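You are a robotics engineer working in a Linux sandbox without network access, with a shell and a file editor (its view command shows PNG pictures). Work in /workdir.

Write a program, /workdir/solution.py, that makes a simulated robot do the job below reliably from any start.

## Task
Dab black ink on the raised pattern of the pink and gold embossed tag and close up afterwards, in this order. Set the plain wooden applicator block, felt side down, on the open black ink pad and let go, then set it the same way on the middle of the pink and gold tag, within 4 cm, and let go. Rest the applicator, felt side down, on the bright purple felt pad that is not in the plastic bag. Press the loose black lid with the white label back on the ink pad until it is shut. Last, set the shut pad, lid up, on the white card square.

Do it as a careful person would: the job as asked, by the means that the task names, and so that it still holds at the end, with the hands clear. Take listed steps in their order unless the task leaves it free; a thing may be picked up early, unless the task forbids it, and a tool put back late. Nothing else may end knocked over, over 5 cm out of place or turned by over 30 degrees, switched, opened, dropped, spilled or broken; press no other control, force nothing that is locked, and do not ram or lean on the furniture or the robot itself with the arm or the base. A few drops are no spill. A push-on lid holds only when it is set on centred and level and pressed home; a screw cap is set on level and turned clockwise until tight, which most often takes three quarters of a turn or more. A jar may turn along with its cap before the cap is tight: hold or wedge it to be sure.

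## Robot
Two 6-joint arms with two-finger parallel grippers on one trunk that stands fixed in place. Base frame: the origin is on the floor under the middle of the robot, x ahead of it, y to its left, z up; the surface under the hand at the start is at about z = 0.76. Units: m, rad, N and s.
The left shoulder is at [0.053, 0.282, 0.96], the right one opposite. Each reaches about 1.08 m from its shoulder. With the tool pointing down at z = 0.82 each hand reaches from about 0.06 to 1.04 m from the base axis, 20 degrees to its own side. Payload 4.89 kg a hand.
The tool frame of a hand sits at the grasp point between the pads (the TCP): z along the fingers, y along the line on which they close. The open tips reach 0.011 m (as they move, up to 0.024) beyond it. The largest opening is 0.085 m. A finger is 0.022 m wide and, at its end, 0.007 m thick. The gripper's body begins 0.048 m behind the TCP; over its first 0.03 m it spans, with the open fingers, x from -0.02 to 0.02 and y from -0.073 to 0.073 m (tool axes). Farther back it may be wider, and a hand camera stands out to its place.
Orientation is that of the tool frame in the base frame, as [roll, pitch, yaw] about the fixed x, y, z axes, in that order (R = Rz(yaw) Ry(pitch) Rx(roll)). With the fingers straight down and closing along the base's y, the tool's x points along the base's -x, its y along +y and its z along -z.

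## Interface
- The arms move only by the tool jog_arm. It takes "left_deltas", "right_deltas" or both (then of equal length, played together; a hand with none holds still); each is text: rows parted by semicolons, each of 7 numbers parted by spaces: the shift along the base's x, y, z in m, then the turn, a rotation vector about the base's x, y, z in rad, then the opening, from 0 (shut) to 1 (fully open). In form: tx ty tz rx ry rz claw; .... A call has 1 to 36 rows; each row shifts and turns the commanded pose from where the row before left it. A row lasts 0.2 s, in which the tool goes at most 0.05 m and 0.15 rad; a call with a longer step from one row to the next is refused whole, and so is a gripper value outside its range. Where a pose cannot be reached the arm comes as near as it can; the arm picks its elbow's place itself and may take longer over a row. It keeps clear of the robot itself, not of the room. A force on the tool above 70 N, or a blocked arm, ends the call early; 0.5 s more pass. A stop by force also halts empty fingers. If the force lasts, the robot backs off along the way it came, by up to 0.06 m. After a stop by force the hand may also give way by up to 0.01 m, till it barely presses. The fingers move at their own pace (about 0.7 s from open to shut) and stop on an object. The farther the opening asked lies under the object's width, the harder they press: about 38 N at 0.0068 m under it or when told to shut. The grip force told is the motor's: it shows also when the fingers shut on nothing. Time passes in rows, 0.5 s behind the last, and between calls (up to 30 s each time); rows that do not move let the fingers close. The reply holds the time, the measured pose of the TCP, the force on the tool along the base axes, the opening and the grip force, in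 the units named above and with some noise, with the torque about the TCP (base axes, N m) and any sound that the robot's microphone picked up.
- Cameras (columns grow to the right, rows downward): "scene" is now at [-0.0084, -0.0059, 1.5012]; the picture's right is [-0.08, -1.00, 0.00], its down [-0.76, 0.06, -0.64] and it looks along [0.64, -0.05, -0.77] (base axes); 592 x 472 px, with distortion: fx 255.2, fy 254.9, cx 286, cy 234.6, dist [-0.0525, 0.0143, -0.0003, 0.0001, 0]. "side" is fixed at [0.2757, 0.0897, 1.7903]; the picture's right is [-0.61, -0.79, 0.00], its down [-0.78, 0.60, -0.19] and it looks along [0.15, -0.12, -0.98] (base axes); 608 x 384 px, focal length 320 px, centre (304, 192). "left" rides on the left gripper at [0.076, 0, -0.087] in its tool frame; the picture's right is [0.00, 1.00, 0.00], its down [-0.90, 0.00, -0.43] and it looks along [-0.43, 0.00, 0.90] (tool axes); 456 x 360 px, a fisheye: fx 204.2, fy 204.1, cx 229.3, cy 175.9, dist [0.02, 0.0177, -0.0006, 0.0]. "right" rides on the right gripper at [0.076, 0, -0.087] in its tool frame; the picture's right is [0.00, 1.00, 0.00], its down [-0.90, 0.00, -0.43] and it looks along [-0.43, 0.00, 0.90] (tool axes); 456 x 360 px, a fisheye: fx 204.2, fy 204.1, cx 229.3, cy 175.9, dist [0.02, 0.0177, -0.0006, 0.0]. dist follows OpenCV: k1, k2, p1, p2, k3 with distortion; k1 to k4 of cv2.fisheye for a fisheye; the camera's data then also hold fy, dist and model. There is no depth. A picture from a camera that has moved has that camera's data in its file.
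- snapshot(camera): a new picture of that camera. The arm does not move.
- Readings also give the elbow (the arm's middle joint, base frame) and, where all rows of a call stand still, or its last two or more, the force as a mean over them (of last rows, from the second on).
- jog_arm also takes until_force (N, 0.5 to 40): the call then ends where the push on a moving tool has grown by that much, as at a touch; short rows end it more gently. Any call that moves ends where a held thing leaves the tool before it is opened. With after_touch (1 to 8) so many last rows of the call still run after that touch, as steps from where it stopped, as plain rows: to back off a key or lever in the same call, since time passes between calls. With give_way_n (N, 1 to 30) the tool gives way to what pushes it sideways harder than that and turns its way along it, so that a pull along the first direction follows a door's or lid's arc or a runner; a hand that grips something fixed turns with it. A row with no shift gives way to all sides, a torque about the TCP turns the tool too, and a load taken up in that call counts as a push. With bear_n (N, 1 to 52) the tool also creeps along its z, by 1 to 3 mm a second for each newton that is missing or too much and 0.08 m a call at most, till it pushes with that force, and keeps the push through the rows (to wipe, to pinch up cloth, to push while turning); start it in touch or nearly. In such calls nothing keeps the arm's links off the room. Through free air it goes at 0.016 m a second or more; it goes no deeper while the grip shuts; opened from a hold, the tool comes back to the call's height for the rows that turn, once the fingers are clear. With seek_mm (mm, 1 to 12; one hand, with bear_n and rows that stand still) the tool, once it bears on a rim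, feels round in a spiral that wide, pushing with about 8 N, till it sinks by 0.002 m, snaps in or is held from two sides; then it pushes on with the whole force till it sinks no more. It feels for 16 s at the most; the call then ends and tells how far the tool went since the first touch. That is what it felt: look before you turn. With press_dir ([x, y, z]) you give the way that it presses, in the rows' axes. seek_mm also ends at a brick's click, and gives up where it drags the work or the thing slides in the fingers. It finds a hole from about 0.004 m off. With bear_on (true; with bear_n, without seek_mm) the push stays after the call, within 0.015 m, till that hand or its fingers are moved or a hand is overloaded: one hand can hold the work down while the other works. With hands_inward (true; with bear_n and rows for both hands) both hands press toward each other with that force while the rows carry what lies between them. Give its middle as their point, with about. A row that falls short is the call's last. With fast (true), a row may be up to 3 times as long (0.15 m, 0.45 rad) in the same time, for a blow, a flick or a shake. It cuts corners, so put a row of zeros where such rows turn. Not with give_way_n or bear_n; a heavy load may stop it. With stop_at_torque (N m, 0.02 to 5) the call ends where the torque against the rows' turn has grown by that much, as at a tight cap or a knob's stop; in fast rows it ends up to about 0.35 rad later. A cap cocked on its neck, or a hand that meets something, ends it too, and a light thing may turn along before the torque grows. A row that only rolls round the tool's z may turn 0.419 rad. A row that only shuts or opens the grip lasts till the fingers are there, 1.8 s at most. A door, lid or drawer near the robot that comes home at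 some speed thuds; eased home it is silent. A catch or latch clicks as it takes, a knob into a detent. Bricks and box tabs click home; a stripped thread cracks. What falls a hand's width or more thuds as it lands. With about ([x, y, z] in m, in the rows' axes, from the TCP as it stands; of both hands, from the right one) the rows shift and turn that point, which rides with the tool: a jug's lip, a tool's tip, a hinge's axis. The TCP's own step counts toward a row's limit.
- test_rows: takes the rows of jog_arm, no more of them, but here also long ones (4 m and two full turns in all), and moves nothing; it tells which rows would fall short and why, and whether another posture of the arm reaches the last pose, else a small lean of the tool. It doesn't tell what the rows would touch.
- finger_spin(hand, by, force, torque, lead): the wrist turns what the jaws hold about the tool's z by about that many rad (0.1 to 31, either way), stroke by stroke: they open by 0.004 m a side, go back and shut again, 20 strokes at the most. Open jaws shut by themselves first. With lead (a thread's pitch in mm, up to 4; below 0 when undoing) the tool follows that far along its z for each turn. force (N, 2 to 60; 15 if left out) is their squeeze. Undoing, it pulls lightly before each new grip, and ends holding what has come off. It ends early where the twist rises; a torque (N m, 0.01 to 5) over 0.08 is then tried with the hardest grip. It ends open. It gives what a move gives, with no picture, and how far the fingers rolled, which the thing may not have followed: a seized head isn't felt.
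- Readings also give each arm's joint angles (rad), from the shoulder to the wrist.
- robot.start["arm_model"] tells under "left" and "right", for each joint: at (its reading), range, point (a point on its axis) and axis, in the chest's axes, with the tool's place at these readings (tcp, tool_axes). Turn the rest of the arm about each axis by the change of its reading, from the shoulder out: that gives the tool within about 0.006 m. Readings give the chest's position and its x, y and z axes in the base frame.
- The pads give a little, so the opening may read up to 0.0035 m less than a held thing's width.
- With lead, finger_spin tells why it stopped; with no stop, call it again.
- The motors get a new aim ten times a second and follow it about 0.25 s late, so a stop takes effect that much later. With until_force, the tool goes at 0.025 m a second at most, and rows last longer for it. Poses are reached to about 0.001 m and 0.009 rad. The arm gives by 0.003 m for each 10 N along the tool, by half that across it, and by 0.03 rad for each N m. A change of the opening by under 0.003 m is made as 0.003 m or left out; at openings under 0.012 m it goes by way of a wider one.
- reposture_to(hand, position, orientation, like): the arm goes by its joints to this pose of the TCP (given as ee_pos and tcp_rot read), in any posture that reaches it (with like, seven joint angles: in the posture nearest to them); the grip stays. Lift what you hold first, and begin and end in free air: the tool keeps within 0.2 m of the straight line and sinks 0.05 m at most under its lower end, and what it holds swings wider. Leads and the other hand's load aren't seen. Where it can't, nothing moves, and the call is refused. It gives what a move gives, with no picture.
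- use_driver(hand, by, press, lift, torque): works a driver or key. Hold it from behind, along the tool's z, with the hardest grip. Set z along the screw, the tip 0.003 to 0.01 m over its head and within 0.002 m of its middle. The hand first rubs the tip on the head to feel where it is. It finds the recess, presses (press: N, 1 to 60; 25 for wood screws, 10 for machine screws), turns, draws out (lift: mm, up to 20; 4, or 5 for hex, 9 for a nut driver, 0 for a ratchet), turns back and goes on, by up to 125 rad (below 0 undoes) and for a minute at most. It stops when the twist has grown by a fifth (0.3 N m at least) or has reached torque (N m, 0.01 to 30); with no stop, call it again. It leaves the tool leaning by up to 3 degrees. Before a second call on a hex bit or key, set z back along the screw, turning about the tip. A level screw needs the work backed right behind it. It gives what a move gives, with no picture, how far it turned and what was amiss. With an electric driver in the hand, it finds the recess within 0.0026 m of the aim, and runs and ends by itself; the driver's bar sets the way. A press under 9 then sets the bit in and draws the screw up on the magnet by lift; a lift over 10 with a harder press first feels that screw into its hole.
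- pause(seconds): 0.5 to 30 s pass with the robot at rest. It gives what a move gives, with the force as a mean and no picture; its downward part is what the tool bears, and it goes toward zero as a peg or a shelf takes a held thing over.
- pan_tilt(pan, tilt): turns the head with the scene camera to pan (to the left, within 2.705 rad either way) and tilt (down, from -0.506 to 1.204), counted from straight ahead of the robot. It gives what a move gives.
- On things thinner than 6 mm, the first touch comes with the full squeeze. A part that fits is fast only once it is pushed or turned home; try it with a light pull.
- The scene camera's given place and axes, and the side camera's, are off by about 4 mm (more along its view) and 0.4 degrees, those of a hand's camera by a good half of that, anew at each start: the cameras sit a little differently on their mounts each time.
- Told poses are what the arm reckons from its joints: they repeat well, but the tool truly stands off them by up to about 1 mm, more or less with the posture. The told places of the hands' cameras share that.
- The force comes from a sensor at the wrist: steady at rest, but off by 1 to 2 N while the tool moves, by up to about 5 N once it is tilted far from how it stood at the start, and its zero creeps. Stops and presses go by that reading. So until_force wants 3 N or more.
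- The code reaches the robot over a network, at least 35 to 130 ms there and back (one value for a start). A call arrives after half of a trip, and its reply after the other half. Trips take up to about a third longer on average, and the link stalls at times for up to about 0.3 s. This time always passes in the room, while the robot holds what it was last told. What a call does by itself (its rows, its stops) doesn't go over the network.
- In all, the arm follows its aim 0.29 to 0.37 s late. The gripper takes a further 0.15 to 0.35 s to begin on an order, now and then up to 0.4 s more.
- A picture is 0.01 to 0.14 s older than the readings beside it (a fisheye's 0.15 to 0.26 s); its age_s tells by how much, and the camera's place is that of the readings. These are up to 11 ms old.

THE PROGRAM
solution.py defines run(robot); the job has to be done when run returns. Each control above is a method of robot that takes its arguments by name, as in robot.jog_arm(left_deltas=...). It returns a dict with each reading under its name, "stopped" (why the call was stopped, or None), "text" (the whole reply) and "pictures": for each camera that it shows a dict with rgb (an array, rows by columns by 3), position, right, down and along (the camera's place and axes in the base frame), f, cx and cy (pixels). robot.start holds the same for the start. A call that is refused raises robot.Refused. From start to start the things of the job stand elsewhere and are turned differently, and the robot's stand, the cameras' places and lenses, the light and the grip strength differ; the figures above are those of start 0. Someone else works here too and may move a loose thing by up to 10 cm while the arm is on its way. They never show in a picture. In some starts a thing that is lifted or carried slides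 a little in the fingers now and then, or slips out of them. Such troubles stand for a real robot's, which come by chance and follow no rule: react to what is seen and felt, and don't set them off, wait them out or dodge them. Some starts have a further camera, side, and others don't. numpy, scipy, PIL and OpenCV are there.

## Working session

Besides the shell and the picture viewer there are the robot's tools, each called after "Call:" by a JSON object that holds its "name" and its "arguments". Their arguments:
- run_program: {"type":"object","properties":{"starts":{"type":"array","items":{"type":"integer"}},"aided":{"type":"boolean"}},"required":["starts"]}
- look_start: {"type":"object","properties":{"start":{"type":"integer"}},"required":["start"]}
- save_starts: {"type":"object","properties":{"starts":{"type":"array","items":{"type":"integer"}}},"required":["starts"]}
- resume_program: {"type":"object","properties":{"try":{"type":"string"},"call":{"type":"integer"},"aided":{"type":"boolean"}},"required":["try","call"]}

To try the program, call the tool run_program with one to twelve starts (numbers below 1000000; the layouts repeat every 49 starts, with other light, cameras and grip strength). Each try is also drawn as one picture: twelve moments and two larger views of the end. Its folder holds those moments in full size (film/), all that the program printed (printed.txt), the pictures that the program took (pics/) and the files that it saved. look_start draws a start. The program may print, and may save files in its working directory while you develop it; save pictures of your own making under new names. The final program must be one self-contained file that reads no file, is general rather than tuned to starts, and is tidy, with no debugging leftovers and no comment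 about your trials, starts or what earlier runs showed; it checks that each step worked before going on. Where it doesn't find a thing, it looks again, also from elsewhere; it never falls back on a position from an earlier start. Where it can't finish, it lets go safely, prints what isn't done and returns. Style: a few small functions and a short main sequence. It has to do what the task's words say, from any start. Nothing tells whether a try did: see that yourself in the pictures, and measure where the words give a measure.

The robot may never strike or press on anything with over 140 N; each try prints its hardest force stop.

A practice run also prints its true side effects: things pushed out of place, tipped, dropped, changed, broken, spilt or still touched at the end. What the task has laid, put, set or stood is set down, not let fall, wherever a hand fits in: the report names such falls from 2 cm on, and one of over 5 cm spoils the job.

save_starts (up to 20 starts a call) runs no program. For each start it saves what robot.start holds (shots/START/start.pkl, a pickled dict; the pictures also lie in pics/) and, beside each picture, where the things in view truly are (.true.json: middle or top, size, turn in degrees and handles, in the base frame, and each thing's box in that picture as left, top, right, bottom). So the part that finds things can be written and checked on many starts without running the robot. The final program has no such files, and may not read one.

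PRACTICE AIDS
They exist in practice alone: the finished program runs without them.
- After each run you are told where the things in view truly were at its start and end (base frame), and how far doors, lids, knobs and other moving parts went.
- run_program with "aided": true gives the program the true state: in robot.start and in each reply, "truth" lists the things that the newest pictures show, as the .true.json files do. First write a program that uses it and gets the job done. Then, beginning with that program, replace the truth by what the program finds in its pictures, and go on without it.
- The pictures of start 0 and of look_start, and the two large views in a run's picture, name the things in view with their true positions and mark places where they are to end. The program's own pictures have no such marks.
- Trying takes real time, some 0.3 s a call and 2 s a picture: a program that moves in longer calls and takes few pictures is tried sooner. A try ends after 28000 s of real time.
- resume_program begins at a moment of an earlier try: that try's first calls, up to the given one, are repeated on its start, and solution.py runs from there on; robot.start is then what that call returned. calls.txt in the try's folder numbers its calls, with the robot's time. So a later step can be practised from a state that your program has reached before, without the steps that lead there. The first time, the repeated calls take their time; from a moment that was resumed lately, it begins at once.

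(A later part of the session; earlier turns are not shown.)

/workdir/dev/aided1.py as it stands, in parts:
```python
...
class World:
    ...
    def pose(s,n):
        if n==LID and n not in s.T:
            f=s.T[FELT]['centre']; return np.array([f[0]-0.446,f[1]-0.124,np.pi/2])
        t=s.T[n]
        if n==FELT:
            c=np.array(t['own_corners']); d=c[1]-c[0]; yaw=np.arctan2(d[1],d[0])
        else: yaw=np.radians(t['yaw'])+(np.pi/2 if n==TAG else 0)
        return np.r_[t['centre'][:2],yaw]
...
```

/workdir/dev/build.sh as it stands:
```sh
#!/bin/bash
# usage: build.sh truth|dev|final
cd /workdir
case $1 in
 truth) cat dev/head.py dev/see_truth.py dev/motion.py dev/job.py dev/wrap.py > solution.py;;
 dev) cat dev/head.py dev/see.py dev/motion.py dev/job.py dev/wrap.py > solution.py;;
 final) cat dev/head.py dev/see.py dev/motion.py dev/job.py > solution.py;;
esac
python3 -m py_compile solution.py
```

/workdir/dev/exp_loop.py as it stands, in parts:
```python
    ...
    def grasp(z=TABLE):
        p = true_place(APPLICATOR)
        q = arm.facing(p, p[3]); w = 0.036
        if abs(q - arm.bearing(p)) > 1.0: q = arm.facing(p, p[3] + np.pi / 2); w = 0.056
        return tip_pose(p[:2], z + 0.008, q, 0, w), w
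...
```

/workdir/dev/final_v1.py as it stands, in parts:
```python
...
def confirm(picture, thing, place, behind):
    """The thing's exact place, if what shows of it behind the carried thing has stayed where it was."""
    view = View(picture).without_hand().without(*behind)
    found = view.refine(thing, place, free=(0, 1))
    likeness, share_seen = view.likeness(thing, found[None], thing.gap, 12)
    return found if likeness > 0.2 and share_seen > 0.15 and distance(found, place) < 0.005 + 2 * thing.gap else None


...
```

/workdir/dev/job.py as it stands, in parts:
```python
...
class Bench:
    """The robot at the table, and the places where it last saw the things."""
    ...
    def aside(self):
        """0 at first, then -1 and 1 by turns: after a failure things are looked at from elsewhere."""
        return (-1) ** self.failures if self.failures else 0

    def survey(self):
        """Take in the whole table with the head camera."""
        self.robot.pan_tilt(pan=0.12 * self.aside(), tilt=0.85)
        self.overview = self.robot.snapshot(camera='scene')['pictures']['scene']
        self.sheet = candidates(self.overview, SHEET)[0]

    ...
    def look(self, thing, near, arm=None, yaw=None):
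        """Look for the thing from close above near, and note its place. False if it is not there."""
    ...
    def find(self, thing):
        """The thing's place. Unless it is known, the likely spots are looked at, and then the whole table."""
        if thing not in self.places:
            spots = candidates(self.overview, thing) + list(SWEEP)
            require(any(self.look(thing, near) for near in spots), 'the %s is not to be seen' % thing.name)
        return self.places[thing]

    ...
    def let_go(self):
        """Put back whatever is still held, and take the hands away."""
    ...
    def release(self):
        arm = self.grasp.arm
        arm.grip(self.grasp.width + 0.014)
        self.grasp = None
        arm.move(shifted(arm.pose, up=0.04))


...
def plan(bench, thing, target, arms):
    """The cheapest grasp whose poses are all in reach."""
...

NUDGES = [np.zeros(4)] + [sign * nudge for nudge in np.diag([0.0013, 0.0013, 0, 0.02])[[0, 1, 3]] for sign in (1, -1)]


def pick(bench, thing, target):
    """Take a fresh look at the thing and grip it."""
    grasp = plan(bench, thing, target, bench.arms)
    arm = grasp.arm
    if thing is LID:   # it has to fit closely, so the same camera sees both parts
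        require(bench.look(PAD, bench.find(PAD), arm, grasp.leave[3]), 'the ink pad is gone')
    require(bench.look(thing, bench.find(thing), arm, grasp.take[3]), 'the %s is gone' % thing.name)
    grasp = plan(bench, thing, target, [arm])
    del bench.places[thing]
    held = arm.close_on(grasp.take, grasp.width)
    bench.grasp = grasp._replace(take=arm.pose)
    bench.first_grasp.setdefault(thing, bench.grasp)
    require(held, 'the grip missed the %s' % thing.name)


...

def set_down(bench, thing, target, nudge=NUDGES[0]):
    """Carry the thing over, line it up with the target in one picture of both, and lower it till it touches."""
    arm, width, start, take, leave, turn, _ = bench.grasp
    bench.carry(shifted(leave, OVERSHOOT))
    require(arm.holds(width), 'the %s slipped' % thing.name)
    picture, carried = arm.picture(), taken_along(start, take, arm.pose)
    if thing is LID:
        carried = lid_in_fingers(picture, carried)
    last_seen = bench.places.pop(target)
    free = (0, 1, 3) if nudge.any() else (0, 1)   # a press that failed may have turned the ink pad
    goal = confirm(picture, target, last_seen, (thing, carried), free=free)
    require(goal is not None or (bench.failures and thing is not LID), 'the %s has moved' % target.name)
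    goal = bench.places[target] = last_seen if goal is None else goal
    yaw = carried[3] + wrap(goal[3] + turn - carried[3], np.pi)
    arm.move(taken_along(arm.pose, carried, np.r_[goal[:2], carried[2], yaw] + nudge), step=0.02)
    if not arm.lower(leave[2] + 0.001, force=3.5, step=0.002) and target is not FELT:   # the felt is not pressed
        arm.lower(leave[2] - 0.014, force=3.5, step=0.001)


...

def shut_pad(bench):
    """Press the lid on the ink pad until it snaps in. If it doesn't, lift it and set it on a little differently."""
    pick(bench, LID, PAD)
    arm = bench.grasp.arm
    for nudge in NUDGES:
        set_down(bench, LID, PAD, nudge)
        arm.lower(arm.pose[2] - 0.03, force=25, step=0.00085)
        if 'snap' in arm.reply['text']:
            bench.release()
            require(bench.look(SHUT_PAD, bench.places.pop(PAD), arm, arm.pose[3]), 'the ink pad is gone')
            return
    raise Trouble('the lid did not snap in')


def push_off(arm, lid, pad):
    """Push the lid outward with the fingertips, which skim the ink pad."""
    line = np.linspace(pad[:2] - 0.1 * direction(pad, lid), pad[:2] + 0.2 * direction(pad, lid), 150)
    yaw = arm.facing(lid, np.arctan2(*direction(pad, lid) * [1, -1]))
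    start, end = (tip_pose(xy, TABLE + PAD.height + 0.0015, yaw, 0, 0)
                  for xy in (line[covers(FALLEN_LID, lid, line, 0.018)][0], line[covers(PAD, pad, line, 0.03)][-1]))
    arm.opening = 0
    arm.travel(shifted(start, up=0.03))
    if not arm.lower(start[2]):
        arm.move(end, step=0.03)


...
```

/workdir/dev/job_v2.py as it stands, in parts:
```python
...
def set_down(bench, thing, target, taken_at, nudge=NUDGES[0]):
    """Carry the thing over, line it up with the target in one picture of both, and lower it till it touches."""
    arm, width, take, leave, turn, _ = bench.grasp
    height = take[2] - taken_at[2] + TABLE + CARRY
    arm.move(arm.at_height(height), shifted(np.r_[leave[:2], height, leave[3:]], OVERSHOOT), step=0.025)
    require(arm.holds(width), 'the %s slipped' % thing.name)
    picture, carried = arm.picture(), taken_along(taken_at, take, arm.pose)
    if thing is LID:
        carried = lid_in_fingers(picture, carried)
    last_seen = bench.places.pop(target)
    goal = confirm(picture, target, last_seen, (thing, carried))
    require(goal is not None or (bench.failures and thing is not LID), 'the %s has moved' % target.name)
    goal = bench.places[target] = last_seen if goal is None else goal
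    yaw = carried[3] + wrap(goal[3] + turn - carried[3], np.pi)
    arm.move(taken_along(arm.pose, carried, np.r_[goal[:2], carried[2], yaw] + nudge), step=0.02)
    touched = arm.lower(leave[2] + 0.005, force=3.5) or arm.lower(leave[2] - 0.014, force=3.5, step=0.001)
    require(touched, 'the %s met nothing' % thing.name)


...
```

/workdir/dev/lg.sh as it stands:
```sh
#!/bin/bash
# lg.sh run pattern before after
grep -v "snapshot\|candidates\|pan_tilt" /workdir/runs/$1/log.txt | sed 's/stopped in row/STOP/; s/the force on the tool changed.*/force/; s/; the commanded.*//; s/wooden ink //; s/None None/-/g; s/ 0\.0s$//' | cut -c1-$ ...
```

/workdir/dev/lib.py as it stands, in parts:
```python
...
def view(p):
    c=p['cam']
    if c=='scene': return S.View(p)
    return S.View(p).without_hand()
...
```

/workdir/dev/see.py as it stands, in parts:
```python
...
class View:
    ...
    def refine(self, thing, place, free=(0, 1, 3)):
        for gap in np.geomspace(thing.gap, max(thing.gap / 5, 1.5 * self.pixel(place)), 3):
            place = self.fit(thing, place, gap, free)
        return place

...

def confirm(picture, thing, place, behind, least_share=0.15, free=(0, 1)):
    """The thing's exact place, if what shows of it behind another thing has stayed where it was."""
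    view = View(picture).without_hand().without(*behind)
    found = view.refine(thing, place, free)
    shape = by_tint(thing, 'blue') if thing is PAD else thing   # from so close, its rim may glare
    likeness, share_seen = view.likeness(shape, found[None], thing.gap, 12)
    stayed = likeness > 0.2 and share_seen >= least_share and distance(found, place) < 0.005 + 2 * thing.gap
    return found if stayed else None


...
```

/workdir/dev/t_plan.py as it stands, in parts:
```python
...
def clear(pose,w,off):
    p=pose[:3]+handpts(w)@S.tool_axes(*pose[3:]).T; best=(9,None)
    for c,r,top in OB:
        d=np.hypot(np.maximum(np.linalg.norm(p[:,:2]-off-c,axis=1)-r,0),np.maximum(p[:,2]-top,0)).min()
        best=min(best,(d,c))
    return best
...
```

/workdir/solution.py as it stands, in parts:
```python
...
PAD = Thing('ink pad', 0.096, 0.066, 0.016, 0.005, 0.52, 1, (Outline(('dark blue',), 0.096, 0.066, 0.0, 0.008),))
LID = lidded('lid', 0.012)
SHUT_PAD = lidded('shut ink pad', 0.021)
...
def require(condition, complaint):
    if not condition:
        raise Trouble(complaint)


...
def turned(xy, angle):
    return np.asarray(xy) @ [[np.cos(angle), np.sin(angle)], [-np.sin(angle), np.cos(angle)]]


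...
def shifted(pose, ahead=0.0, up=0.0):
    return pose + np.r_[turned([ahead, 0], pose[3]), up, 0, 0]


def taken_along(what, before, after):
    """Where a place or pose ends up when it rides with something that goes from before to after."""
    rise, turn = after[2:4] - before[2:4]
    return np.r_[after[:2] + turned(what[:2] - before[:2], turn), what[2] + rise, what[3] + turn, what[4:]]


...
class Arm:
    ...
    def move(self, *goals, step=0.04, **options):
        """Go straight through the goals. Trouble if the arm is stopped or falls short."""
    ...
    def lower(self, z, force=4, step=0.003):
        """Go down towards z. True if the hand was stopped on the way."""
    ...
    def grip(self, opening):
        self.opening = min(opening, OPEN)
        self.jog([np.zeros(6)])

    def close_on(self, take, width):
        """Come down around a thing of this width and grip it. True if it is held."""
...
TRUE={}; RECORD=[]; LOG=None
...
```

```bash
cd /workdir/dev; M=1 W=170 ./lg.sh 054_start249 "PLAN lid ink pad" 0 50 | grep -v "^[0-9]* [rl] [0-9]*  t\|3.5 t" | cut -c1-150; cd ../runs; for f in 0[45]*/log.txt; do n=$(grep -c " 3[56] 25 " $f); [ $n -gt 0 ] && echo -n "${f:0:3}:$(echo $f | sed 's/.*start//; s/.log.txt//')=$n "; done
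```

```text
   PLAN lid ink pad right 0.066 [4.190e-01 1.000e-03 7.800e-01 1.572e+00 0.000e+00] [ 0.627 -0.168  0.796  1.023  0.   ] 3.14 None 3.5s
   recognise ink pad [0.6256, -0.1702, 0.76, 1.0511] true [0.627, -0.171, 0.76, -2.129] err 1.6 mm 2.2 deg 0.3s
   recognise lid [0.419, 0.001, 0.76, 4.7095] true [0.42, 0.0, 0.76, -1.571] err 1.4 mm -0.2 deg 1.9s
   PLAN lid ink pad right 0.066 [4.190e-01 1.000e-03 7.800e-01 1.568e+00 0.000e+00] [ 0.626 -0.17   0.796  1.051  0.   ] 3.14 None
162 r 7 5 t 367.8 [0.4185, 0.0015, 0.7799] [90.2 -0.1] [0.2, -0.2, 0.3] 0.0801
   MOVED ink pad lid [0.418, -0.001, 0.766] -90.0 -> [0.636, -0.149, 0.802] -119.0 0 None
   lid_in_fingers lid [0.6366, -0.147, 0.7927, 4.2069] true [0.636, -0.15, 0.795, -2.077] err 3.1 mm 0.0 deg 0.2s
   confirm ink pad [0.6259, -0.1666, 0.76, 1.0511] true [0.627, -0.171, 0.76, -2.129] err 4.5 mm 2.2 deg
   MOVED ink pad lid [0.636, -0.15, 0.802] -119.0 -> [0.625, -0.169, 0.801] -120.0 0 None
   MOVED ink pad lid [0.625, -0.169, 0.801] -120.0 -> [0.625, -0.169, 0.783] -120.0 0 None
   MOVED ink pad lid [0.625, -0.169, 0.783] -120.0 -> [0.626, -0.169, 0.777] -120.0 0 None
169 r 36 25 t 385.4 [0.6276, -0.1678, 0.7853] [59.6  0.1] [1.4, 0.4, 3.2] 0.066 STOP 23 (right hand): force
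   MOVED ink pad lid [0.626, -0.17, 0.777] -120.0 -> [0.635, -0.149, 0.805] -119.0 1 None
   lid_in_fingers lid [0.6357, -0.1465, 0.7959, 4.2082] true [0.636, -0.149, 0.798, -2.077] err 2.5 mm 0.1 deg 0.1s
   confirm ink pad [0.626, -0.1661, 0.76, 1.0231] true [0.626, -0.17, 0.76, -2.129] err 3.9 mm 0.6 deg 0.1s
   MOVED ink pad lid [0.636, -0.149, 0.805] -119.0 -> [0.627, -0.169, 0.806] -122.0 1 None
   MOVED ink pad lid [0.627, -0.169, 0.806] -122.0 -> [0.628, -0.169, 0.787] -122.0 1 None
   MOVED ink pad lid [0.628, -0.169, 0.787] -122.0 -> [0.628, -0.169, 0.778] -122.0 1 None
175 r 36 25 t 398.6 [0.6297, -0.1671, 0.7855] [58.2 -0. ] [1.1, 0.2, 2.8] 0.066 STOP 17 (right hand): force
   MOVED ink pad lid [0.628, -0.169, 0.777] -122.0 -> [0.636, -0.15, 0.806] -120.0 1 None
   lid_in_fingers lid [0.6359, -0.1473, 0.7968, 4.1943] true [0.636, -0.15, 0.799, -2.094] err 2.7 mm 0.3 deg 0.2s
   confirm ink pad [0.6248, -0.1652, 0.76, 1.0284] true [0.626, -0.17, 0.76, -2.129] err 5.0 mm 0.9 deg 0.1s
   MOVED ink pad lid [0.636, -0.15, 0.806] -120.0 -> [0.623, -0.167, 0.803] -121.0 1 None
   MOVED ink pad lid [0.623, -0.167, 0.803] -121.0 -> [0.624, -0.168, 0.785] -121.0 1 None
   MOVED ink pad lid [0.624, -0.168, 0.785] -121.0 -> [0.623, -0.168, 0.777] -121.0 0 None
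181 r 36 25 t 411.8 [0.6259, -0.1656, 0.7858] [58.9  0.2] [0.3, -0.5, 3.2] 0.066 STOP 20 (right hand): force
   MOVED ink pad lid [0.625, -0.168, 0.777] -121.0 -> [0.636, -0.15, 0.804] -120.0 1 None
   lid_in_fingers lid [0.6357, -0.1474, 0.7953, 4.1988] true [0.636, -0.15, 0.797, -2.094] err 2.6 mm 0.6 deg 0.2s
   confirm ink pad [0.6253, -0.1661, 0.76, 1.0173] true [0.626, -0.169, 0.76, -2.129] err 3.0 mm 0.3 deg 0.1s
   MOVED ink pad lid [0.636, -0.15, 0.804] -120.0 -> [0.625, -0.167, 0.805] -122.0 1 None
   MOVED ink pad lid [0.625, -0.167, 0.805] -122.0 -> [0.626, -0.167, 0.787] -122.0 1 None
042:200=1 042:211=1 042:212=1 042:214=1 042:215=1 042:216=1 042:217=1 042:219=1 045:224=1 045:225=1 045:226=1 045:227=1 045:228=1 045:229=1 045:230=1 045:231=1 045:232=2 045:233=1 053:234=1 053:235=8 053:236=1 053:237=1 053:238=1 053:239=1 053:240=1 053:241=1 053:242=1 053:243=1 053:244=1 053:248=1 054:246=1 054:249=5 054:255=1 054:259=1 054:260=1 054:262=1 
```

```bash
cd /workdir/dev; cp job.py job_v3.py; python3 - <<'E'
s=open('job.py').read()
def rep(a,b):
    global s
    assert s.count(a)==1,(a,s.count(a)); s=s.replace(a,b)
rep(s[s.index("NUDGES = ["):s.index("def pick(")],'''def square_up_pad(bench, arm, yaw):
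    """Grip the ink pad once where it stands, so that it lies just as its lid will lie in the same fingers."""
    require(bench.look(PAD, bench.find(PAD), arm, yaw), 'the ink pad is gone')
    held = arm.close_on(shifted(plan(bench, LID, PAD, [arm]).leave, up=-PAD.height), PAD.width)
    arm.grip(PAD.width + 0.014)
    require(held, 'the grip missed the ink pad')


''')
rep('''    if thing is LID:   # it has to fit closely, so the same camera sees both parts
        require(bench.look(PAD, bench.find(PAD), arm, grasp.leave[3]), 'the ink pad is gone')
''','''    if thing is LID:
        square_up_pad(bench, arm, grasp.leave[3])
''')
rep("def set_down(bench, thing, target, nudge=NUDGES[0]):","def set_down(bench, thing, target):")
rep('''    free = (0, 1, 3) if nudge.any() else (0, 1)   # a press that failed may have turned the ink pad
    goal = confirm(picture, target, last_seen, (thing, carried), free=free)
''','''    goal = confirm(picture, target, last_seen, (thing, carried))
''')
rep('''    arm.move(taken_along(arm.pose, carried, np.r_[goal[:2], carried[2], yaw] + nudge), step=0.02)
''','''    aim = taken_along(arm.pose, carried, np.r_[goal[:2], carried[2], yaw])
    if thing is LID:   # the fingers have squared up both parts: the picture counts only lengthwise
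        ahead = turned(aim[:2] - leave[:2], -leave[3])[0] + 0.0012 * bench.aside()
        aim = shifted(leave, ahead, aim[2] - leave[2])
    arm.move(aim, step=0.02)
''')
rep(s[s.index("def shut_pad"):s.index("def push_off")],'''def shut_pad(bench):
    """Press the lid on the ink pad until it snaps in."""
    pick(bench, LID, PAD)
    arm = bench.grasp.arm
    set_down(bench, LID, PAD)
    arm.lower(arm.pose[2] - 0.03, force=25, step=0.00085)
    require('snap' in arm.reply['text'], 'the lid did not snap in')
    bench.release()
    require(bench.look(SHUT_PAD, bench.places.pop(PAD), arm, arm.pose[3]), 'the ink pad is gone')


''')
rep('''"""0 at first, then -1 and 1 by turns: after a failure things are looked at from elsewhere."""''','''"""0 at first, then -1 and 1 by turns: after a failure things are looked at and tried from elsewhere."""''')
open('job.py','w').write(s)
s=open('see.py').read()
rep("least_share=0.15, free=(0, 1)):","least_share=0.15):")
rep("found = view.refine(thing, place, free)\n    shape","found = view.refine(thing, place, free=(0, 1))\n    shape")
open('see.py','w').write(s)
E
cat > exp_lid.py <<'E'

def job(robot):
    bench = Bench(robot); bench.let_go(); bench.survey()
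    try: shut_pad(bench)
    except Trouble as t: print('TROUBLE %s' % t)
    bench.let_go()
    robot.pan_tilt(pan=0.0, tilt=-0.4); TRUE.clear()
E
./build.sh dev; cat exp_lid.py >> ../solution.py; awk 'length>120' job.py see.py
```

```text
(no output)
```

Call:
{"name": "run_program", "arguments": {"starts": [235,232,249,150,210,219,248,263], "aided": true}}

```text
start 235: the program ran to its end; ended at 74 s after 31 calls; force stops 0; side effects: none; picture: runs/055_start235/film.png
truly, at the start (base frame, m): wooden ink applicator middle [1.028, 0.043, 0.773], turned 165.0 degrees; black ink pad middle [0.557, -0.308, 0.768], turned -20.0 degrees; inked embossed tag middle [0.531, 0.356, 0.761], turned 50.0 degrees; purple felt pad middle [0.916, 0.074, 0.761], its own corners [[0.891, 0.081, 0.761], [0.916, 0.053, 0.761], [0.936, 0.063, 0.761], [0.918, 0.097, 0.761]], 100% lying open; white mount board square middle [0.359, -0.258, 0.761], turned 156.0 degrees; upper die middle [0.812, -0.435, 0.848], slid to -0.0 (shut 0.0, open 0.038); fluted lid middle [0.671, 0.289, 0.78], turned -120.0 degrees; press lever middle [0.868, -0.435, 0.997], turned to -0.0 degrees (shut 0.0, open 80.0); embossing powder jar middle [0.671, 0.289, 0.771], turned -120.0 degrees; embossing press middle [0.82, -0.435, 0.837], turned -90.0 degrees; ink pad lid middle [0.47, -0.05, 0.766], turned -90.0 degrees; smooth foil tag middle [0.83, -0.261, 0.761], turned -94.0 degrees; stained craft sheet middle [0.748, 0.075, 0.76], its own corners [[0.602, 0.176, 0.76], [0.616, -0.044, 0.76], [0.894, -0.026, 0.76], [0.88, 0.194, 0.76]], 100% lying open; embossed silver tag middle [0.805, -0.149, 0.761], turned -82.0 degrees; green felt pad middle [0.794, 0.285, 0.77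], its own corners [[0.773, 0.295, 0.766], [0.789, 0.263, 0.771], [0.813, 0.273, 0.774], [0.801, 0.307, 0.77]], 100% lying open; foil tape roll middle [0.756, 0.347, 0.768], turned -90.0 degrees
truly, at the end (base frame, m): wooden ink applicator middle [1.028, 0.043, 0.773], turned 165.0 degrees; black ink pad middle [0.558, -0.307, 0.768], turned -20.0 degrees; inked embossed tag middle [0.531, 0.356, 0.761], turned 50.0 degrees; purple felt pad middle [0.916, 0.074, 0.761], its own corners [[0.891, 0.081, 0.761], [0.916, 0.053, 0.761], [0.936, 0.063, 0.761], [0.918, 0.097, 0.761]], 100% lying open; white mount board square middle [0.359, -0.258, 0.761], turned 156.0 degrees; ink pad lid middle [0.558, -0.307, 0.775], turned 160.0 degrees; fluted lid middle [0.671, 0.289, 0.78], turned -120.0 degrees
truly, parts that move: upper die slides from 0 (shut) to 38 (open) mm: -0 at the start, -0 to -0 on the way, -0 at the end; press lever turns from 0 (shut) to 80 (open) degrees: -0 at the start, -0 to -0 on the way, -0 at the end

start 232: the program ran to its end; ended at 75 s after 32 calls; force stops 0; side effects: none; picture: runs/055_start232/film.png
truly, at the start (base frame, m): wooden ink applicator middle [0.789, 0.101, 0.773], turned 157.0 degrees; black ink pad middle [0.575, -0.221, 0.768], turned -172.0 degrees; inked embossed tag middle [0.338, 0.143, 0.761], turned -3.0 degrees; purple felt pad middle [0.916, 0.124, 0.761], its own corners [[0.891, 0.131, 0.761], [0.916, 0.103, 0.761], [0.936, 0.113, 0.761], [0.918, 0.147, 0.761]], 100% lying open; white mount board square middle [0.472, -0.358, 0.761], turned -67.0 degrees; fluted lid middle [0.671, 0.339, 0.78], turned -120.0 degrees; embossing powder jar middle [0.671, 0.339, 0.771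], turned -120.0 degrees; stained craft sheet middle [0.748, 0.125, 0.761], its own corners [[0.602, 0.226, 0.76], [0.616, 0.006, 0.76], [0.894, 0.024, 0.76], [0.88, 0.244, 0.76]], 100% lying open; green felt pad middle [0.794, 0.335, 0.77], its own corners [[0.772, 0.346, 0.766], [0.789, 0.313, 0.771], [0.813, 0.323, 0.774], [0.8, 0.357, 0.77]], 100% lying open; tan felt pad middle [0.79, 0.337, 0.767], its own corners [[0.772, 0.353, 0.763], [0.784, 0.316, 0.768], [0.807, 0.323, 0.771], [0.799, 0.359, 0.766]], 100% lying open; clean felt pad middle [0.795, 0.327, 0.763], its own corners [[0.785, 0.348, 0.762], [0.771, 0.326, 0.764], [0.805, 0.307, 0.765], [0.82, 0.328, 0.762]], 100% lying open; foil tape roll middle [0.756, 0.397, 0.768], turned -90.0 degrees; clean felt pad middle [0.802, 0.329, 0.767], its own corners [[0.792, 0.343, 0.764], [0.789, 0.314, 0.766], [0.812, 0.315, 0.769], [0.817, 0.344, 0.769]], 100% lying open; speckled grey felt pad middle [0.826, 0.245, 0.762], its own corners [[0.803, 0.261, 0.761], [0.804, 0.232, 0.762], [0.848, 0.23, 0.762], [0.848, 0.258, 0.761]], 100% lying open; magenta felt pad middle [0.807, 0.359, 0.765], its own corners [[0.798, 0.373, 0.762], [0.785, 0.352, 0.762], [0.817, 0.344, 0.767], [0.829, 0.367, 0.768]], 100% lying open; upper die middle [0.812, -0.385, 0.848], slid to -0.0 (shut 0.0, open 0.038)
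truly, at the end (base frame, m): wooden ink applicator middle [0.789, 0.101, 0.773], turned 157.0 degrees; black ink pad middle [0.576, -0.223, 0.768], turned -172.0 degrees; inked embossed tag middle [0.338, 0.143, 0.761], turned -3.0 degrees; purple felt pad middle [0.916, 0.124, 0.761], its own corners [[0.891, 0.131, 0.761], [0.916, 0.103, 0.761], [0.936, 0.113, 0.761], [0.918, 0.147, 0.761]], 100% lying open; white mount board square middle [0.472, -0.358, 0.761], turned -67.0 degrees; fluted lid middle [0.671, 0.339, 0.78], turned -120.0 degrees; embossing powder jar middle [0.671, 0.339, 0.771], turned -120.0 degrees; ink pad lid middle [0.576, -0.223, 0.775], turned -172.0 degrees
truly, parts that move: upper die slides from 0 (shut) to 38 (open) mm: -0 at the start, -0 to -0 on the way, -0 at the end; press lever turns from 0 (shut) to 80 (open) degrees: -0 at the start, -0 to -0 on the way, -0 at the end; heat tool switch slides from 0 (shut) to 10 (open) mm: 0 at the start, 0 to 0 on the way, 0 at the end

start 249: the program ran to its end; ended at 77 s after 32 calls; force stops 0; side effects: none; picture: runs/055_start249/film.png
truly, at the start (base frame, m): wooden ink applicator middle [0.912, 0.069, 0.773], turned 148.0 degrees; black ink pad middle [0.616, -0.168, 0.768], turned -113.0 degrees; inked embossed tag middle [0.475, 0.4, 0.761], turned 76.0 degrees; purple felt pad middle [0.866, 0.124, 0.761], its own corners [[0.841, 0.131, 0.761], [0.866, 0.103, 0.761], [0.886, 0.113, 0.761], [0.868, 0.147, 0.761]], 100% lying open; white mount board square middle [0.441, -0.333, 0.761], turned -9.0 degrees; upper die middle [0.762, -0.385, 0.848], slid to -0.0 (shut 0.0, open 0.038); press lever middle [0.818, -0.385, 0.997], turned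 to -0.0 degrees (shut 0.0, open 80.0); fluted lid middle [0.621, 0.339, 0.78], turned -120.0 degrees; stained craft sheet middle [0.698, 0.125, 0.76], its own corners [[0.552, 0.226, 0.76], [0.566, 0.006, 0.76], [0.844, 0.024, 0.76], [0.83, 0.244, 0.76]], 100% lying open; embossing powder jar middle [0.621, 0.339, 0.771], turned -120.0 degrees; speckled grey felt pad middle [0.776, 0.245, 0.762], its own corners [[0.753, 0.261, 0.761], [0.754, 0.232, 0.762], [0.798, 0.23, 0.762], [0.798, 0.258, 0.761]], 100% lying open; green felt pad middle [0.744, 0.335, 0.77], its own corners [[0.723, 0.345, 0.766], [0.739, 0.313, 0.771], [0.764, 0.323, 0.774], [0.751, 0.357, 0.77]], 100% lying open; tan felt pad middle [0.74, 0.337, 0.767], its own corners [[0.722, 0.353, 0.763], [0.734, 0.316, 0.768], [0.757, 0.323, 0.771], [0.749, 0.359, 0.766]], 100% lying open; clean felt pad middle [0.752, 0.329, 0.767], its own corners [[0.742, 0.343, 0.764], [0.739, 0.314, 0.766], [0.762, 0.314, 0.769], [0.767, 0.344, 0.769]], 100% lying open; clean felt pad middle [0.745, 0.327, 0.763], its own corners [[0.735, 0.348, 0.762], [0.721, 0.326, 0.764], [0.755, 0.307, 0.765], [0.77, 0.328, 0.762]], 100% lying open; black felt pad middle [0.794, 0.208, 0.762], its own corners [[0.775, 0.223, 0.762], [0.775, 0.195, 0.762], [0.811, 0.192, 0.762], [0.817, 0.222, 0.762]], 100% lying open
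truly, at the end (base frame, m): wooden ink applicator middle [0.912, 0.069, 0.773], turned 148.0 degrees; black ink pad middle [0.616, -0.166, 0.768], turned -113.0 degrees; inked embossed tag middle [0.475, 0.4, 0.761], turned 76.0 degrees; purple felt pad middle [0.866, 0.124, 0.761], its own corners [[0.841, 0.131, 0.761], [0.866, 0.103, 0.761], [0.886, 0.113, 0.761], [0.868, 0.147, 0.761]], 100% lying open; white mount board square middle [0.441, -0.333, 0.761], turned -9.0 degrees; fluted lid middle [0.621, 0.339, 0.78], turned -120.0 degrees; embossing powder jar middle [0.621, 0.339, 0.771], turned -120.0 degrees; foil tape roll middle [0.706, 0.397, 0.768], turned -90.0 degrees
truly, parts that move: upper die slides from 0 (shut) to 38 (open) mm: -0 at the start, -0 to -0 on the way, -0 at the end; press lever turns from 0 (shut) to 80 (open) degrees: -0 at the start, -0 to -0 on the way, -0 at the end; heat tool switch slides from 0 (shut) to 10 (open) mm: 0 at the start, 0 to 0 on the way, 0 at the end

start 150: the program ran to its end; ended at 79 s after 32 calls; force stops 0; side effects: none; picture: runs/055_start150/film.png
truly, at the start (base frame, m): wooden ink applicator middle [0.722, 0.247, 0.773], turned -29.0 degrees; black ink pad middle [0.559, -0.065, 0.768], turned -94.0 degrees; inked embossed tag middle [0.411, 0.383, 0.761], turned -142.0 degrees; purple felt pad middle [0.916, 0.124, 0.761], its own corners [[0.891, 0.131, 0.761], [0.916, 0.103, 0.761], [0.936, 0.113, 0.761], [0.918, 0.147, 0.761]], 100% lying open; white mount board square middle [0.469, -0.35, 0.761], turned -52.0 degrees; fluted lid middle [0.671, 0.339, 0.78], turned -120.0 degrees; embossing powder jar middle [0.671, 0.339, 0.771], turned -120.0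 degrees; foil tape roll middle [0.756, 0.397, 0.768], turned -90.0 degrees; green felt pad middle [0.794, 0.335, 0.77], its own corners [[0.772, 0.346, 0.766], [0.789, 0.313, 0.771], [0.813, 0.323, 0.774], [0.8, 0.357, 0.77]], 100% lying open; tan felt pad middle [0.79, 0.337, 0.767], its own corners [[0.772, 0.353, 0.763], [0.784, 0.316, 0.768], [0.807, 0.323, 0.771], [0.799, 0.359, 0.766]], 100% lying open; clean felt pad middle [0.795, 0.327, 0.763], its own corners [[0.785, 0.348, 0.762], [0.771, 0.326, 0.764], [0.805, 0.307, 0.765], [0.82, 0.328, 0.762]], 100% lying open; magenta felt pad middle [0.807, 0.359, 0.765], its own corners [[0.798, 0.373, 0.762], [0.785, 0.352, 0.762], [0.817, 0.344, 0.767], [0.829, 0.367, 0.768]], 100% lying open; clear plastic bag middle [0.843, 0.361, 0.766]; pink felt pad middle [0.836, 0.359, 0.762], its own corners [[0.814, 0.368, 0.762], [0.819, 0.343, 0.762], [0.857, 0.35, 0.762], [0.854, 0.376, 0.763]], 100% lying open; violet felt pad middle [0.844, 0.341, 0.767], its own corners [[0.823, 0.356, 0.77], [0.82, 0.326, 0.767], [0.865, 0.325, 0.765], [0.868, 0.357, 0.768]], 100% lying open; speckled grey felt pad middle [0.826, 0.245, 0.762], its own corners [[0.803, 0.261, 0.761], [0.804, 0.232, 0.762], [0.848, 0.23, 0.762], [0.848, 0.258, 0.761]], 100% lying open
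truly, at the end (base frame, m): wooden ink applicator middle [0.722, 0.247, 0.773], turned -29.0 degrees; black ink pad middle [0.563, -0.065, 0.768], turned -94.0 degrees; inked embossed tag middle [0.411, 0.383, 0.761], turned -142.0 degrees; purple felt pad middle [0.916, 0.124, 0.761], its own corners [[0.891, 0.131, 0.761], [0.916, 0.103, 0.761], [0.936, 0.113, 0.761], [0.918, 0.147, 0.761]], 100% lying open; white mount board square middle [0.469, -0.35, 0.761], turned -52.0 degrees; fluted lid middle [0.671, 0.339, 0.78], turned -120.0 degrees; embossing powder jar middle [0.671, 0.339, 0.771], turned -120.0 degrees
truly, parts that move: press lever turns from 0 (shut) to 80 (open) degrees: -0 at the start, -0 to -0 on the way, -0 at the end; upper die slides from 0 (shut) to 38 (open) mm: -0 at the start, -0 to -0 on the way, -0 at the end
TROUBLE the lid did not snap in

start 210: the program ran to its end; ended at 83 s after 33 calls; force stops 0; side effects: none; picture: runs/055_start210/film.png
truly, at the start (base frame, m): wooden ink applicator middle [0.93, 0.041, 0.773], turned -142.0 degrees; black ink pad middle [0.619, -0.178, 0.768], turned -65.0 degrees; inked embossed tag middle [0.317, 0.164, 0.761], turned 120.0 degrees; purple felt pad middle [0.866, 0.124, 0.761], its own corners [[0.841, 0.131, 0.761], [0.866, 0.103, 0.761], [0.886, 0.113, 0.761], [0.868, 0.147, 0.761]], 100% lying open; white mount board square middle [0.336, -0.192, 0.761], turned -3.0 degrees; fluted lid middle [0.621, 0.339, 0.78], turned -120.0 degrees; embossing powder jar middle [0.621, 0.339, 0.771], turned -120.0 degrees; green felt pad middle [0.744, 0.335, 0.77], its own corners [[0.723, 0.345, 0.766], [0.739, 0.313, 0.771], [0.764, 0.323, 0.774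], [0.751, 0.357, 0.77]], 100% lying open; tan felt pad middle [0.74, 0.337, 0.767], its own corners [[0.722, 0.353, 0.763], [0.734, 0.316, 0.768], [0.757, 0.323, 0.771], [0.749, 0.359, 0.766]], 100% lying open; clean felt pad middle [0.752, 0.329, 0.767], its own corners [[0.742, 0.343, 0.764], [0.739, 0.314, 0.766], [0.762, 0.314, 0.769], [0.767, 0.344, 0.769]], 100% lying open; clean felt pad middle [0.745, 0.327, 0.763], its own corners [[0.735, 0.348, 0.762], [0.721, 0.326, 0.764], [0.755, 0.307, 0.765], [0.77, 0.328, 0.762]], 100% lying open; foil tape roll middle [0.706, 0.397, 0.768], turned -90.0 degrees; magenta felt pad middle [0.757, 0.359, 0.765], its own corners [[0.748, 0.372, 0.762], [0.735, 0.352, 0.762], [0.767, 0.344, 0.767], [0.779, 0.367, 0.768]], 100% lying open; upper die middle [0.762, -0.385, 0.848], slid to -0.0 (shut 0.0, open 0.038); speckled grey felt pad middle [0.776, 0.245, 0.762], its own corners [[0.753, 0.261, 0.761], [0.754, 0.232, 0.762], [0.798, 0.23, 0.762], [0.798, 0.258, 0.761]], 100% lying open; violet felt pad middle [0.794, 0.341, 0.767], its own corners [[0.773, 0.356, 0.77], [0.77, 0.326, 0.767], [0.815, 0.325, 0.765], [0.818, 0.357, 0.768]], 100% lying open
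truly, at the end (base frame, m): wooden ink applicator middle [0.93, 0.041, 0.773], turned -142.0 degrees; black ink pad middle [0.619, -0.179, 0.768], turned -64.0 degrees; inked embossed tag middle [0.317, 0.164, 0.761], turned 120.0 degrees; purple felt pad middle [0.866, 0.124, 0.761], its own corners [[0.841, 0.131, 0.761], [0.866, 0.103, 0.761], [0.886, 0.113, 0.761], [0.868, 0.147, 0.761]], 100% lying open; white mount board square middle [0.336, -0.192, 0.761], turned -3.0 degrees; fluted lid middle [0.621, 0.339, 0.78], turned -120.0 degrees; embossing powder jar middle [0.621, 0.339, 0.771], turned -120.0 degrees; foil tape roll middle [0.706, 0.397, 0.768], turned -90.0 degrees
truly, parts that move: upper die slides from 0 (shut) to 38 (open) mm: -0 at the start, -0 to -0 on the way, -0 at the end; press lever turns from 0 (shut) to 80 (open) degrees: -0 at the start, -0 to -0 on the way, -0 at the end; heat tool switch slides from 0 (shut) to 10 (open) mm: 0 at the start, 0 to 0 on the way, 0 at the end

start 219: the program ran to its end; ended at 70 s after 31 calls; force stops 0; side effects: none; picture: runs/055_start219/film.png
truly, at the start (base frame, m): wooden ink applicator middle [0.579, 0.088, 0.773], turned -49.0 degrees; black ink pad middle [0.66, -0.143, 0.768], turned 78.0 degrees; inked embossed tag middle [0.384, 0.353, 0.761], turned 108.0 degrees; purple felt pad middle [0.916, 0.124, 0.761], its own corners [[0.891, 0.131, 0.761], [0.916, 0.103, 0.761], [0.936, 0.113, 0.761], [0.918, 0.147, 0.761]], 100% lying open; white mount board square middle [0.353, -0.256, 0.761], turned -41.0 degrees; fluted lid middle [0.671, 0.339, 0.78], turned -120.0 degrees; embossing powder jar middle [0.671, 0.339, 0.771], turned -120.0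 degrees; green felt pad middle [0.794, 0.335, 0.77], its own corners [[0.773, 0.345, 0.766], [0.789, 0.313, 0.771], [0.814, 0.323, 0.774], [0.801, 0.357, 0.77]], 100% lying open; tan felt pad middle [0.79, 0.337, 0.767], its own corners [[0.772, 0.353, 0.763], [0.784, 0.316, 0.768], [0.807, 0.323, 0.771], [0.799, 0.359, 0.766]], 100% lying open; clean felt pad middle [0.795, 0.327, 0.763], its own corners [[0.785, 0.348, 0.762], [0.771, 0.326, 0.764], [0.805, 0.306, 0.765], [0.82, 0.328, 0.762]], 100% lying open; foil tape roll middle [0.756, 0.397, 0.768], turned -90.0 degrees; clean felt pad middle [0.802, 0.329, 0.767], its own corners [[0.792, 0.343, 0.764], [0.789, 0.314, 0.766], [0.812, 0.314, 0.769], [0.817, 0.344, 0.769]], 100% lying open; stained craft sheet middle [0.748, 0.125, 0.76], its own corners [[0.602, 0.226, 0.76], [0.616, 0.006, 0.76], [0.894, 0.024, 0.76], [0.88, 0.244, 0.76]], 100% lying open; embossed silver tag middle [0.805, -0.099, 0.761], turned -82.0 degrees; speckled grey felt pad middle [0.826, 0.245, 0.762], its own corners [[0.803, 0.261, 0.761], [0.804, 0.232, 0.762], [0.848, 0.23, 0.762], [0.848, 0.258, 0.761]], 100% lying open; magenta felt pad middle [0.807, 0.359, 0.765], its own corners [[0.798, 0.372, 0.762], [0.785, 0.352, 0.762], [0.817, 0.344, 0.767], [0.829, 0.366, 0.768]], 100% lying open
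truly, at the end (base frame, m): wooden ink applicator middle [0.579, 0.088, 0.773], turned -49.0 degrees; black ink pad middle [0.662, -0.143, 0.768], turned 78.0 degrees; inked embossed tag middle [0.384, 0.353, 0.761], turned 108.0 degrees; purple felt pad middle [0.916, 0.124, 0.761], its own corners [[0.891, 0.131, 0.761], [0.916, 0.103, 0.761], [0.936, 0.113, 0.761], [0.918, 0.147, 0.761]], 100% lying open; white mount board square middle [0.353, -0.256, 0.761], turned -41.0 degrees; fluted lid middle [0.671, 0.339, 0.78], turned -120.0 degrees; embossing powder jar middle [0.671, 0.339, 0.771], turned -120.0 degrees
truly, parts that move: press lever turns from 0 (shut) to 80 (open) degrees: -0 at the start, -0 to -0 on the way, -0 at the end; upper die slides from 0 (shut) to 38 (open) mm: -0 at the start, -0 to -0 on the way, -0 at the end; heat tool switch slides from 0 (shut) to 10 (open) mm: 0 at the start, 0 to 0 on the way, 0 at the end

start 248: the program ran to its end; ended at 72 s after 32 calls; force stops 0; side effects: none; picture: runs/055_start248/film.png
truly, at the start (base frame, m): wooden ink applicator middle [0.722, 0.247, 0.773], turned -29.0 degrees; black ink pad middle [0.559, -0.065, 0.768], turned -94.0 degrees; inked embossed tag middle [0.411, 0.383, 0.761], turned -142.0 degrees; purple felt pad middle [0.916, 0.124, 0.761], its own corners [[0.891, 0.131, 0.761], [0.916, 0.103, 0.761], [0.936, 0.113, 0.761], [0.918, 0.147, 0.761]], 100% lying open; white mount board square middle [0.469, -0.35, 0.761], turned -52.0 degrees; fluted lid middle [0.671, 0.339, 0.78], turned -120.0 degrees; embossing powder jar middle [0.671, 0.339, 0.771], turned -120.0 degrees; ink pad lid middle [0.47, 0.0, 0.766], turned -90.0 degrees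; lamp head middle [0.785, 0.398, 1.303], turned to -0.0 degrees (shut -30.0, open 30.0); foil tape roll middle [0.756, 0.397, 0.768], turned -90.0 degrees; press lever middle [0.868, -0.385, 0.997], turned to -0.0 degrees (shut 0.0, open 80.0); green felt pad middle [0.794, 0.335, 0.77], its own corners [[0.773, 0.345, 0.766], [0.789, 0.313, 0.771], [0.814, 0.323, 0.774], [0.801, 0.357, 0.77]], 100% lying open; upper die middle [0.812, -0.385, 0.848], slid to -0.0 (shut 0.0, open 0.038); clean felt pad middle [0.795, 0.327, 0.763], its own corners [[0.785, 0.348, 0.762], [0.771, 0.326, 0.764], [0.805, 0.306, 0.765], [0.82, 0.328, 0.762]], 100% lying open; magenta felt pad middle [0.807, 0.359, 0.765], its own corners [[0.798, 0.372, 0.762], [0.785, 0.352, 0.762], [0.817, 0.344, 0.767], [0.829, 0.366, 0.768]], 100% lying open; embossed silver tag middle [0.805, -0.099, 0.761], turned -82.0 degrees
truly, at the end (base frame, m): wooden ink applicator middle [0.722, 0.247, 0.773], turned -29.0 degrees; black ink pad middle [0.56, -0.064, 0.768], turned -93.0 degrees; inked embossed tag middle [0.411, 0.383, 0.761], turned -142.0 degrees; purple felt pad middle [0.916, 0.124, 0.761], its own corners [[0.891, 0.131, 0.761], [0.916, 0.103, 0.761], [0.936, 0.113, 0.761], [0.918, 0.147, 0.761]], 100% lying open; white mount board square middle [0.469, -0.35, 0.761], turned -52.0 degrees; fluted lid middle [0.671, 0.339, 0.78], turned -120.0 degrees; embossing powder jar middle [0.671, 0.339, 0.771], turned -120.0 degrees
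truly, parts that move: lamp head turns from -30 (shut) to 30 (open) degrees: -0 at the start, -0 to -0 on the way, -0 at the end; press lever turns from 0 (shut) to 80 (open) degrees: -0 at the start, -0 to -0 on the way, -0 at the end; upper die slides from 0 (shut) to 38 (open) mm: -0 at the start, -0 to -0 on the way, -0 at the end

start 263: the program ran to its end; ended at 81 s after 33 calls; force stops 0; side effects: none; picture: runs/055_start263/film.png
truly, at the start (base frame, m): wooden ink applicator middle [0.641, -0.096, 0.773], turned -173.0 degrees; black ink pad middle [0.528, -0.112, 0.768], turned -32.0 degrees; inked embossed tag middle [0.419, 0.369, 0.761], turned 5.0 degrees; purple felt pad middle [0.866, 0.174, 0.761], its own corners [[0.841, 0.181, 0.761], [0.866, 0.153, 0.761], [0.886, 0.163, 0.761], [0.868, 0.197, 0.761]], 100% lying open; white mount board square middle [0.322, -0.096, 0.761], turned -71.0 degrees; fluted lid middle [0.621, 0.389, 0.78], turned -120.0 degrees; press lever middle [0.818, -0.335, 0.997], turned to -0.0 degrees (shut 0.0, open 80.0); embossing powder jar middle [0.621, 0.389, 0.771], turned -120.0 degrees; upper die middle [0.762, -0.335, 0.848], slid to -0.0 (shut 0.0, open 0.038); green felt pad middle [0.744, 0.385, 0.77], its own corners [[0.723, 0.395, 0.766], [0.739, 0.363, 0.771], [0.764, 0.373, 0.774], [0.751, 0.407, 0.77]], 100% lying open; tan felt pad middle [0.74, 0.387, 0.767], its own corners [[0.722, 0.403, 0.763], [0.734, 0.366, 0.768], [0.757, 0.373, 0.771], [0.749, 0.409, 0.766]], 100% lying open; used brown applicator felt middle [0.641, -0.096, 0.761], turned -173.0 degrees; foil tape roll middle [0.706, 0.447, 0.768], turned -90.0 degrees; clean felt pad middle [0.745, 0.377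, 0.763], its own corners [[0.735, 0.398, 0.762], [0.721, 0.376, 0.764], [0.755, 0.357, 0.765], [0.77, 0.378, 0.762]], 100% lying open; clean felt pad middle [0.752, 0.379, 0.767], its own corners [[0.742, 0.393, 0.764], [0.739, 0.364, 0.766], [0.762, 0.364, 0.769], [0.767, 0.394, 0.769]], 100% lying open; smooth foil tag middle [0.78, -0.161, 0.761], turned -94.0 degrees
truly, at the end (base frame, m): wooden ink applicator middle [0.641, -0.096, 0.773], turned -173.0 degrees; black ink pad middle [0.529, -0.11, 0.768], turned -32.0 degrees; inked embossed tag middle [0.419, 0.369, 0.761], turned 5.0 degrees; purple felt pad middle [0.866, 0.174, 0.761], its own corners [[0.841, 0.181, 0.761], [0.866, 0.153, 0.761], [0.886, 0.163, 0.761], [0.868, 0.197, 0.761]], 100% lying open; white mount board square middle [0.322, -0.096, 0.761], turned -71.0 degrees; fluted lid middle [0.621, 0.389, 0.78], turned -120.0 degrees; embossing powder jar middle [0.621, 0.389, 0.771], turned -120.0 degrees; foil tape roll middle [0.706, 0.447, 0.768], turned -90.0 degrees
truly, parts that move: press lever turns from 0 (shut) to 80 (open) degrees: -0 at the start, -0 to -0 on the way, -0 at the end; upper die slides from 0 (shut) to 38 (open) mm: -0 at the start, -0 to -0 on the way, -0 at the end; heat tool switch slides from 0 (shut) to 10 (open) mm: 0 at the start, 0 to 0 on the way, 0 at the end
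```

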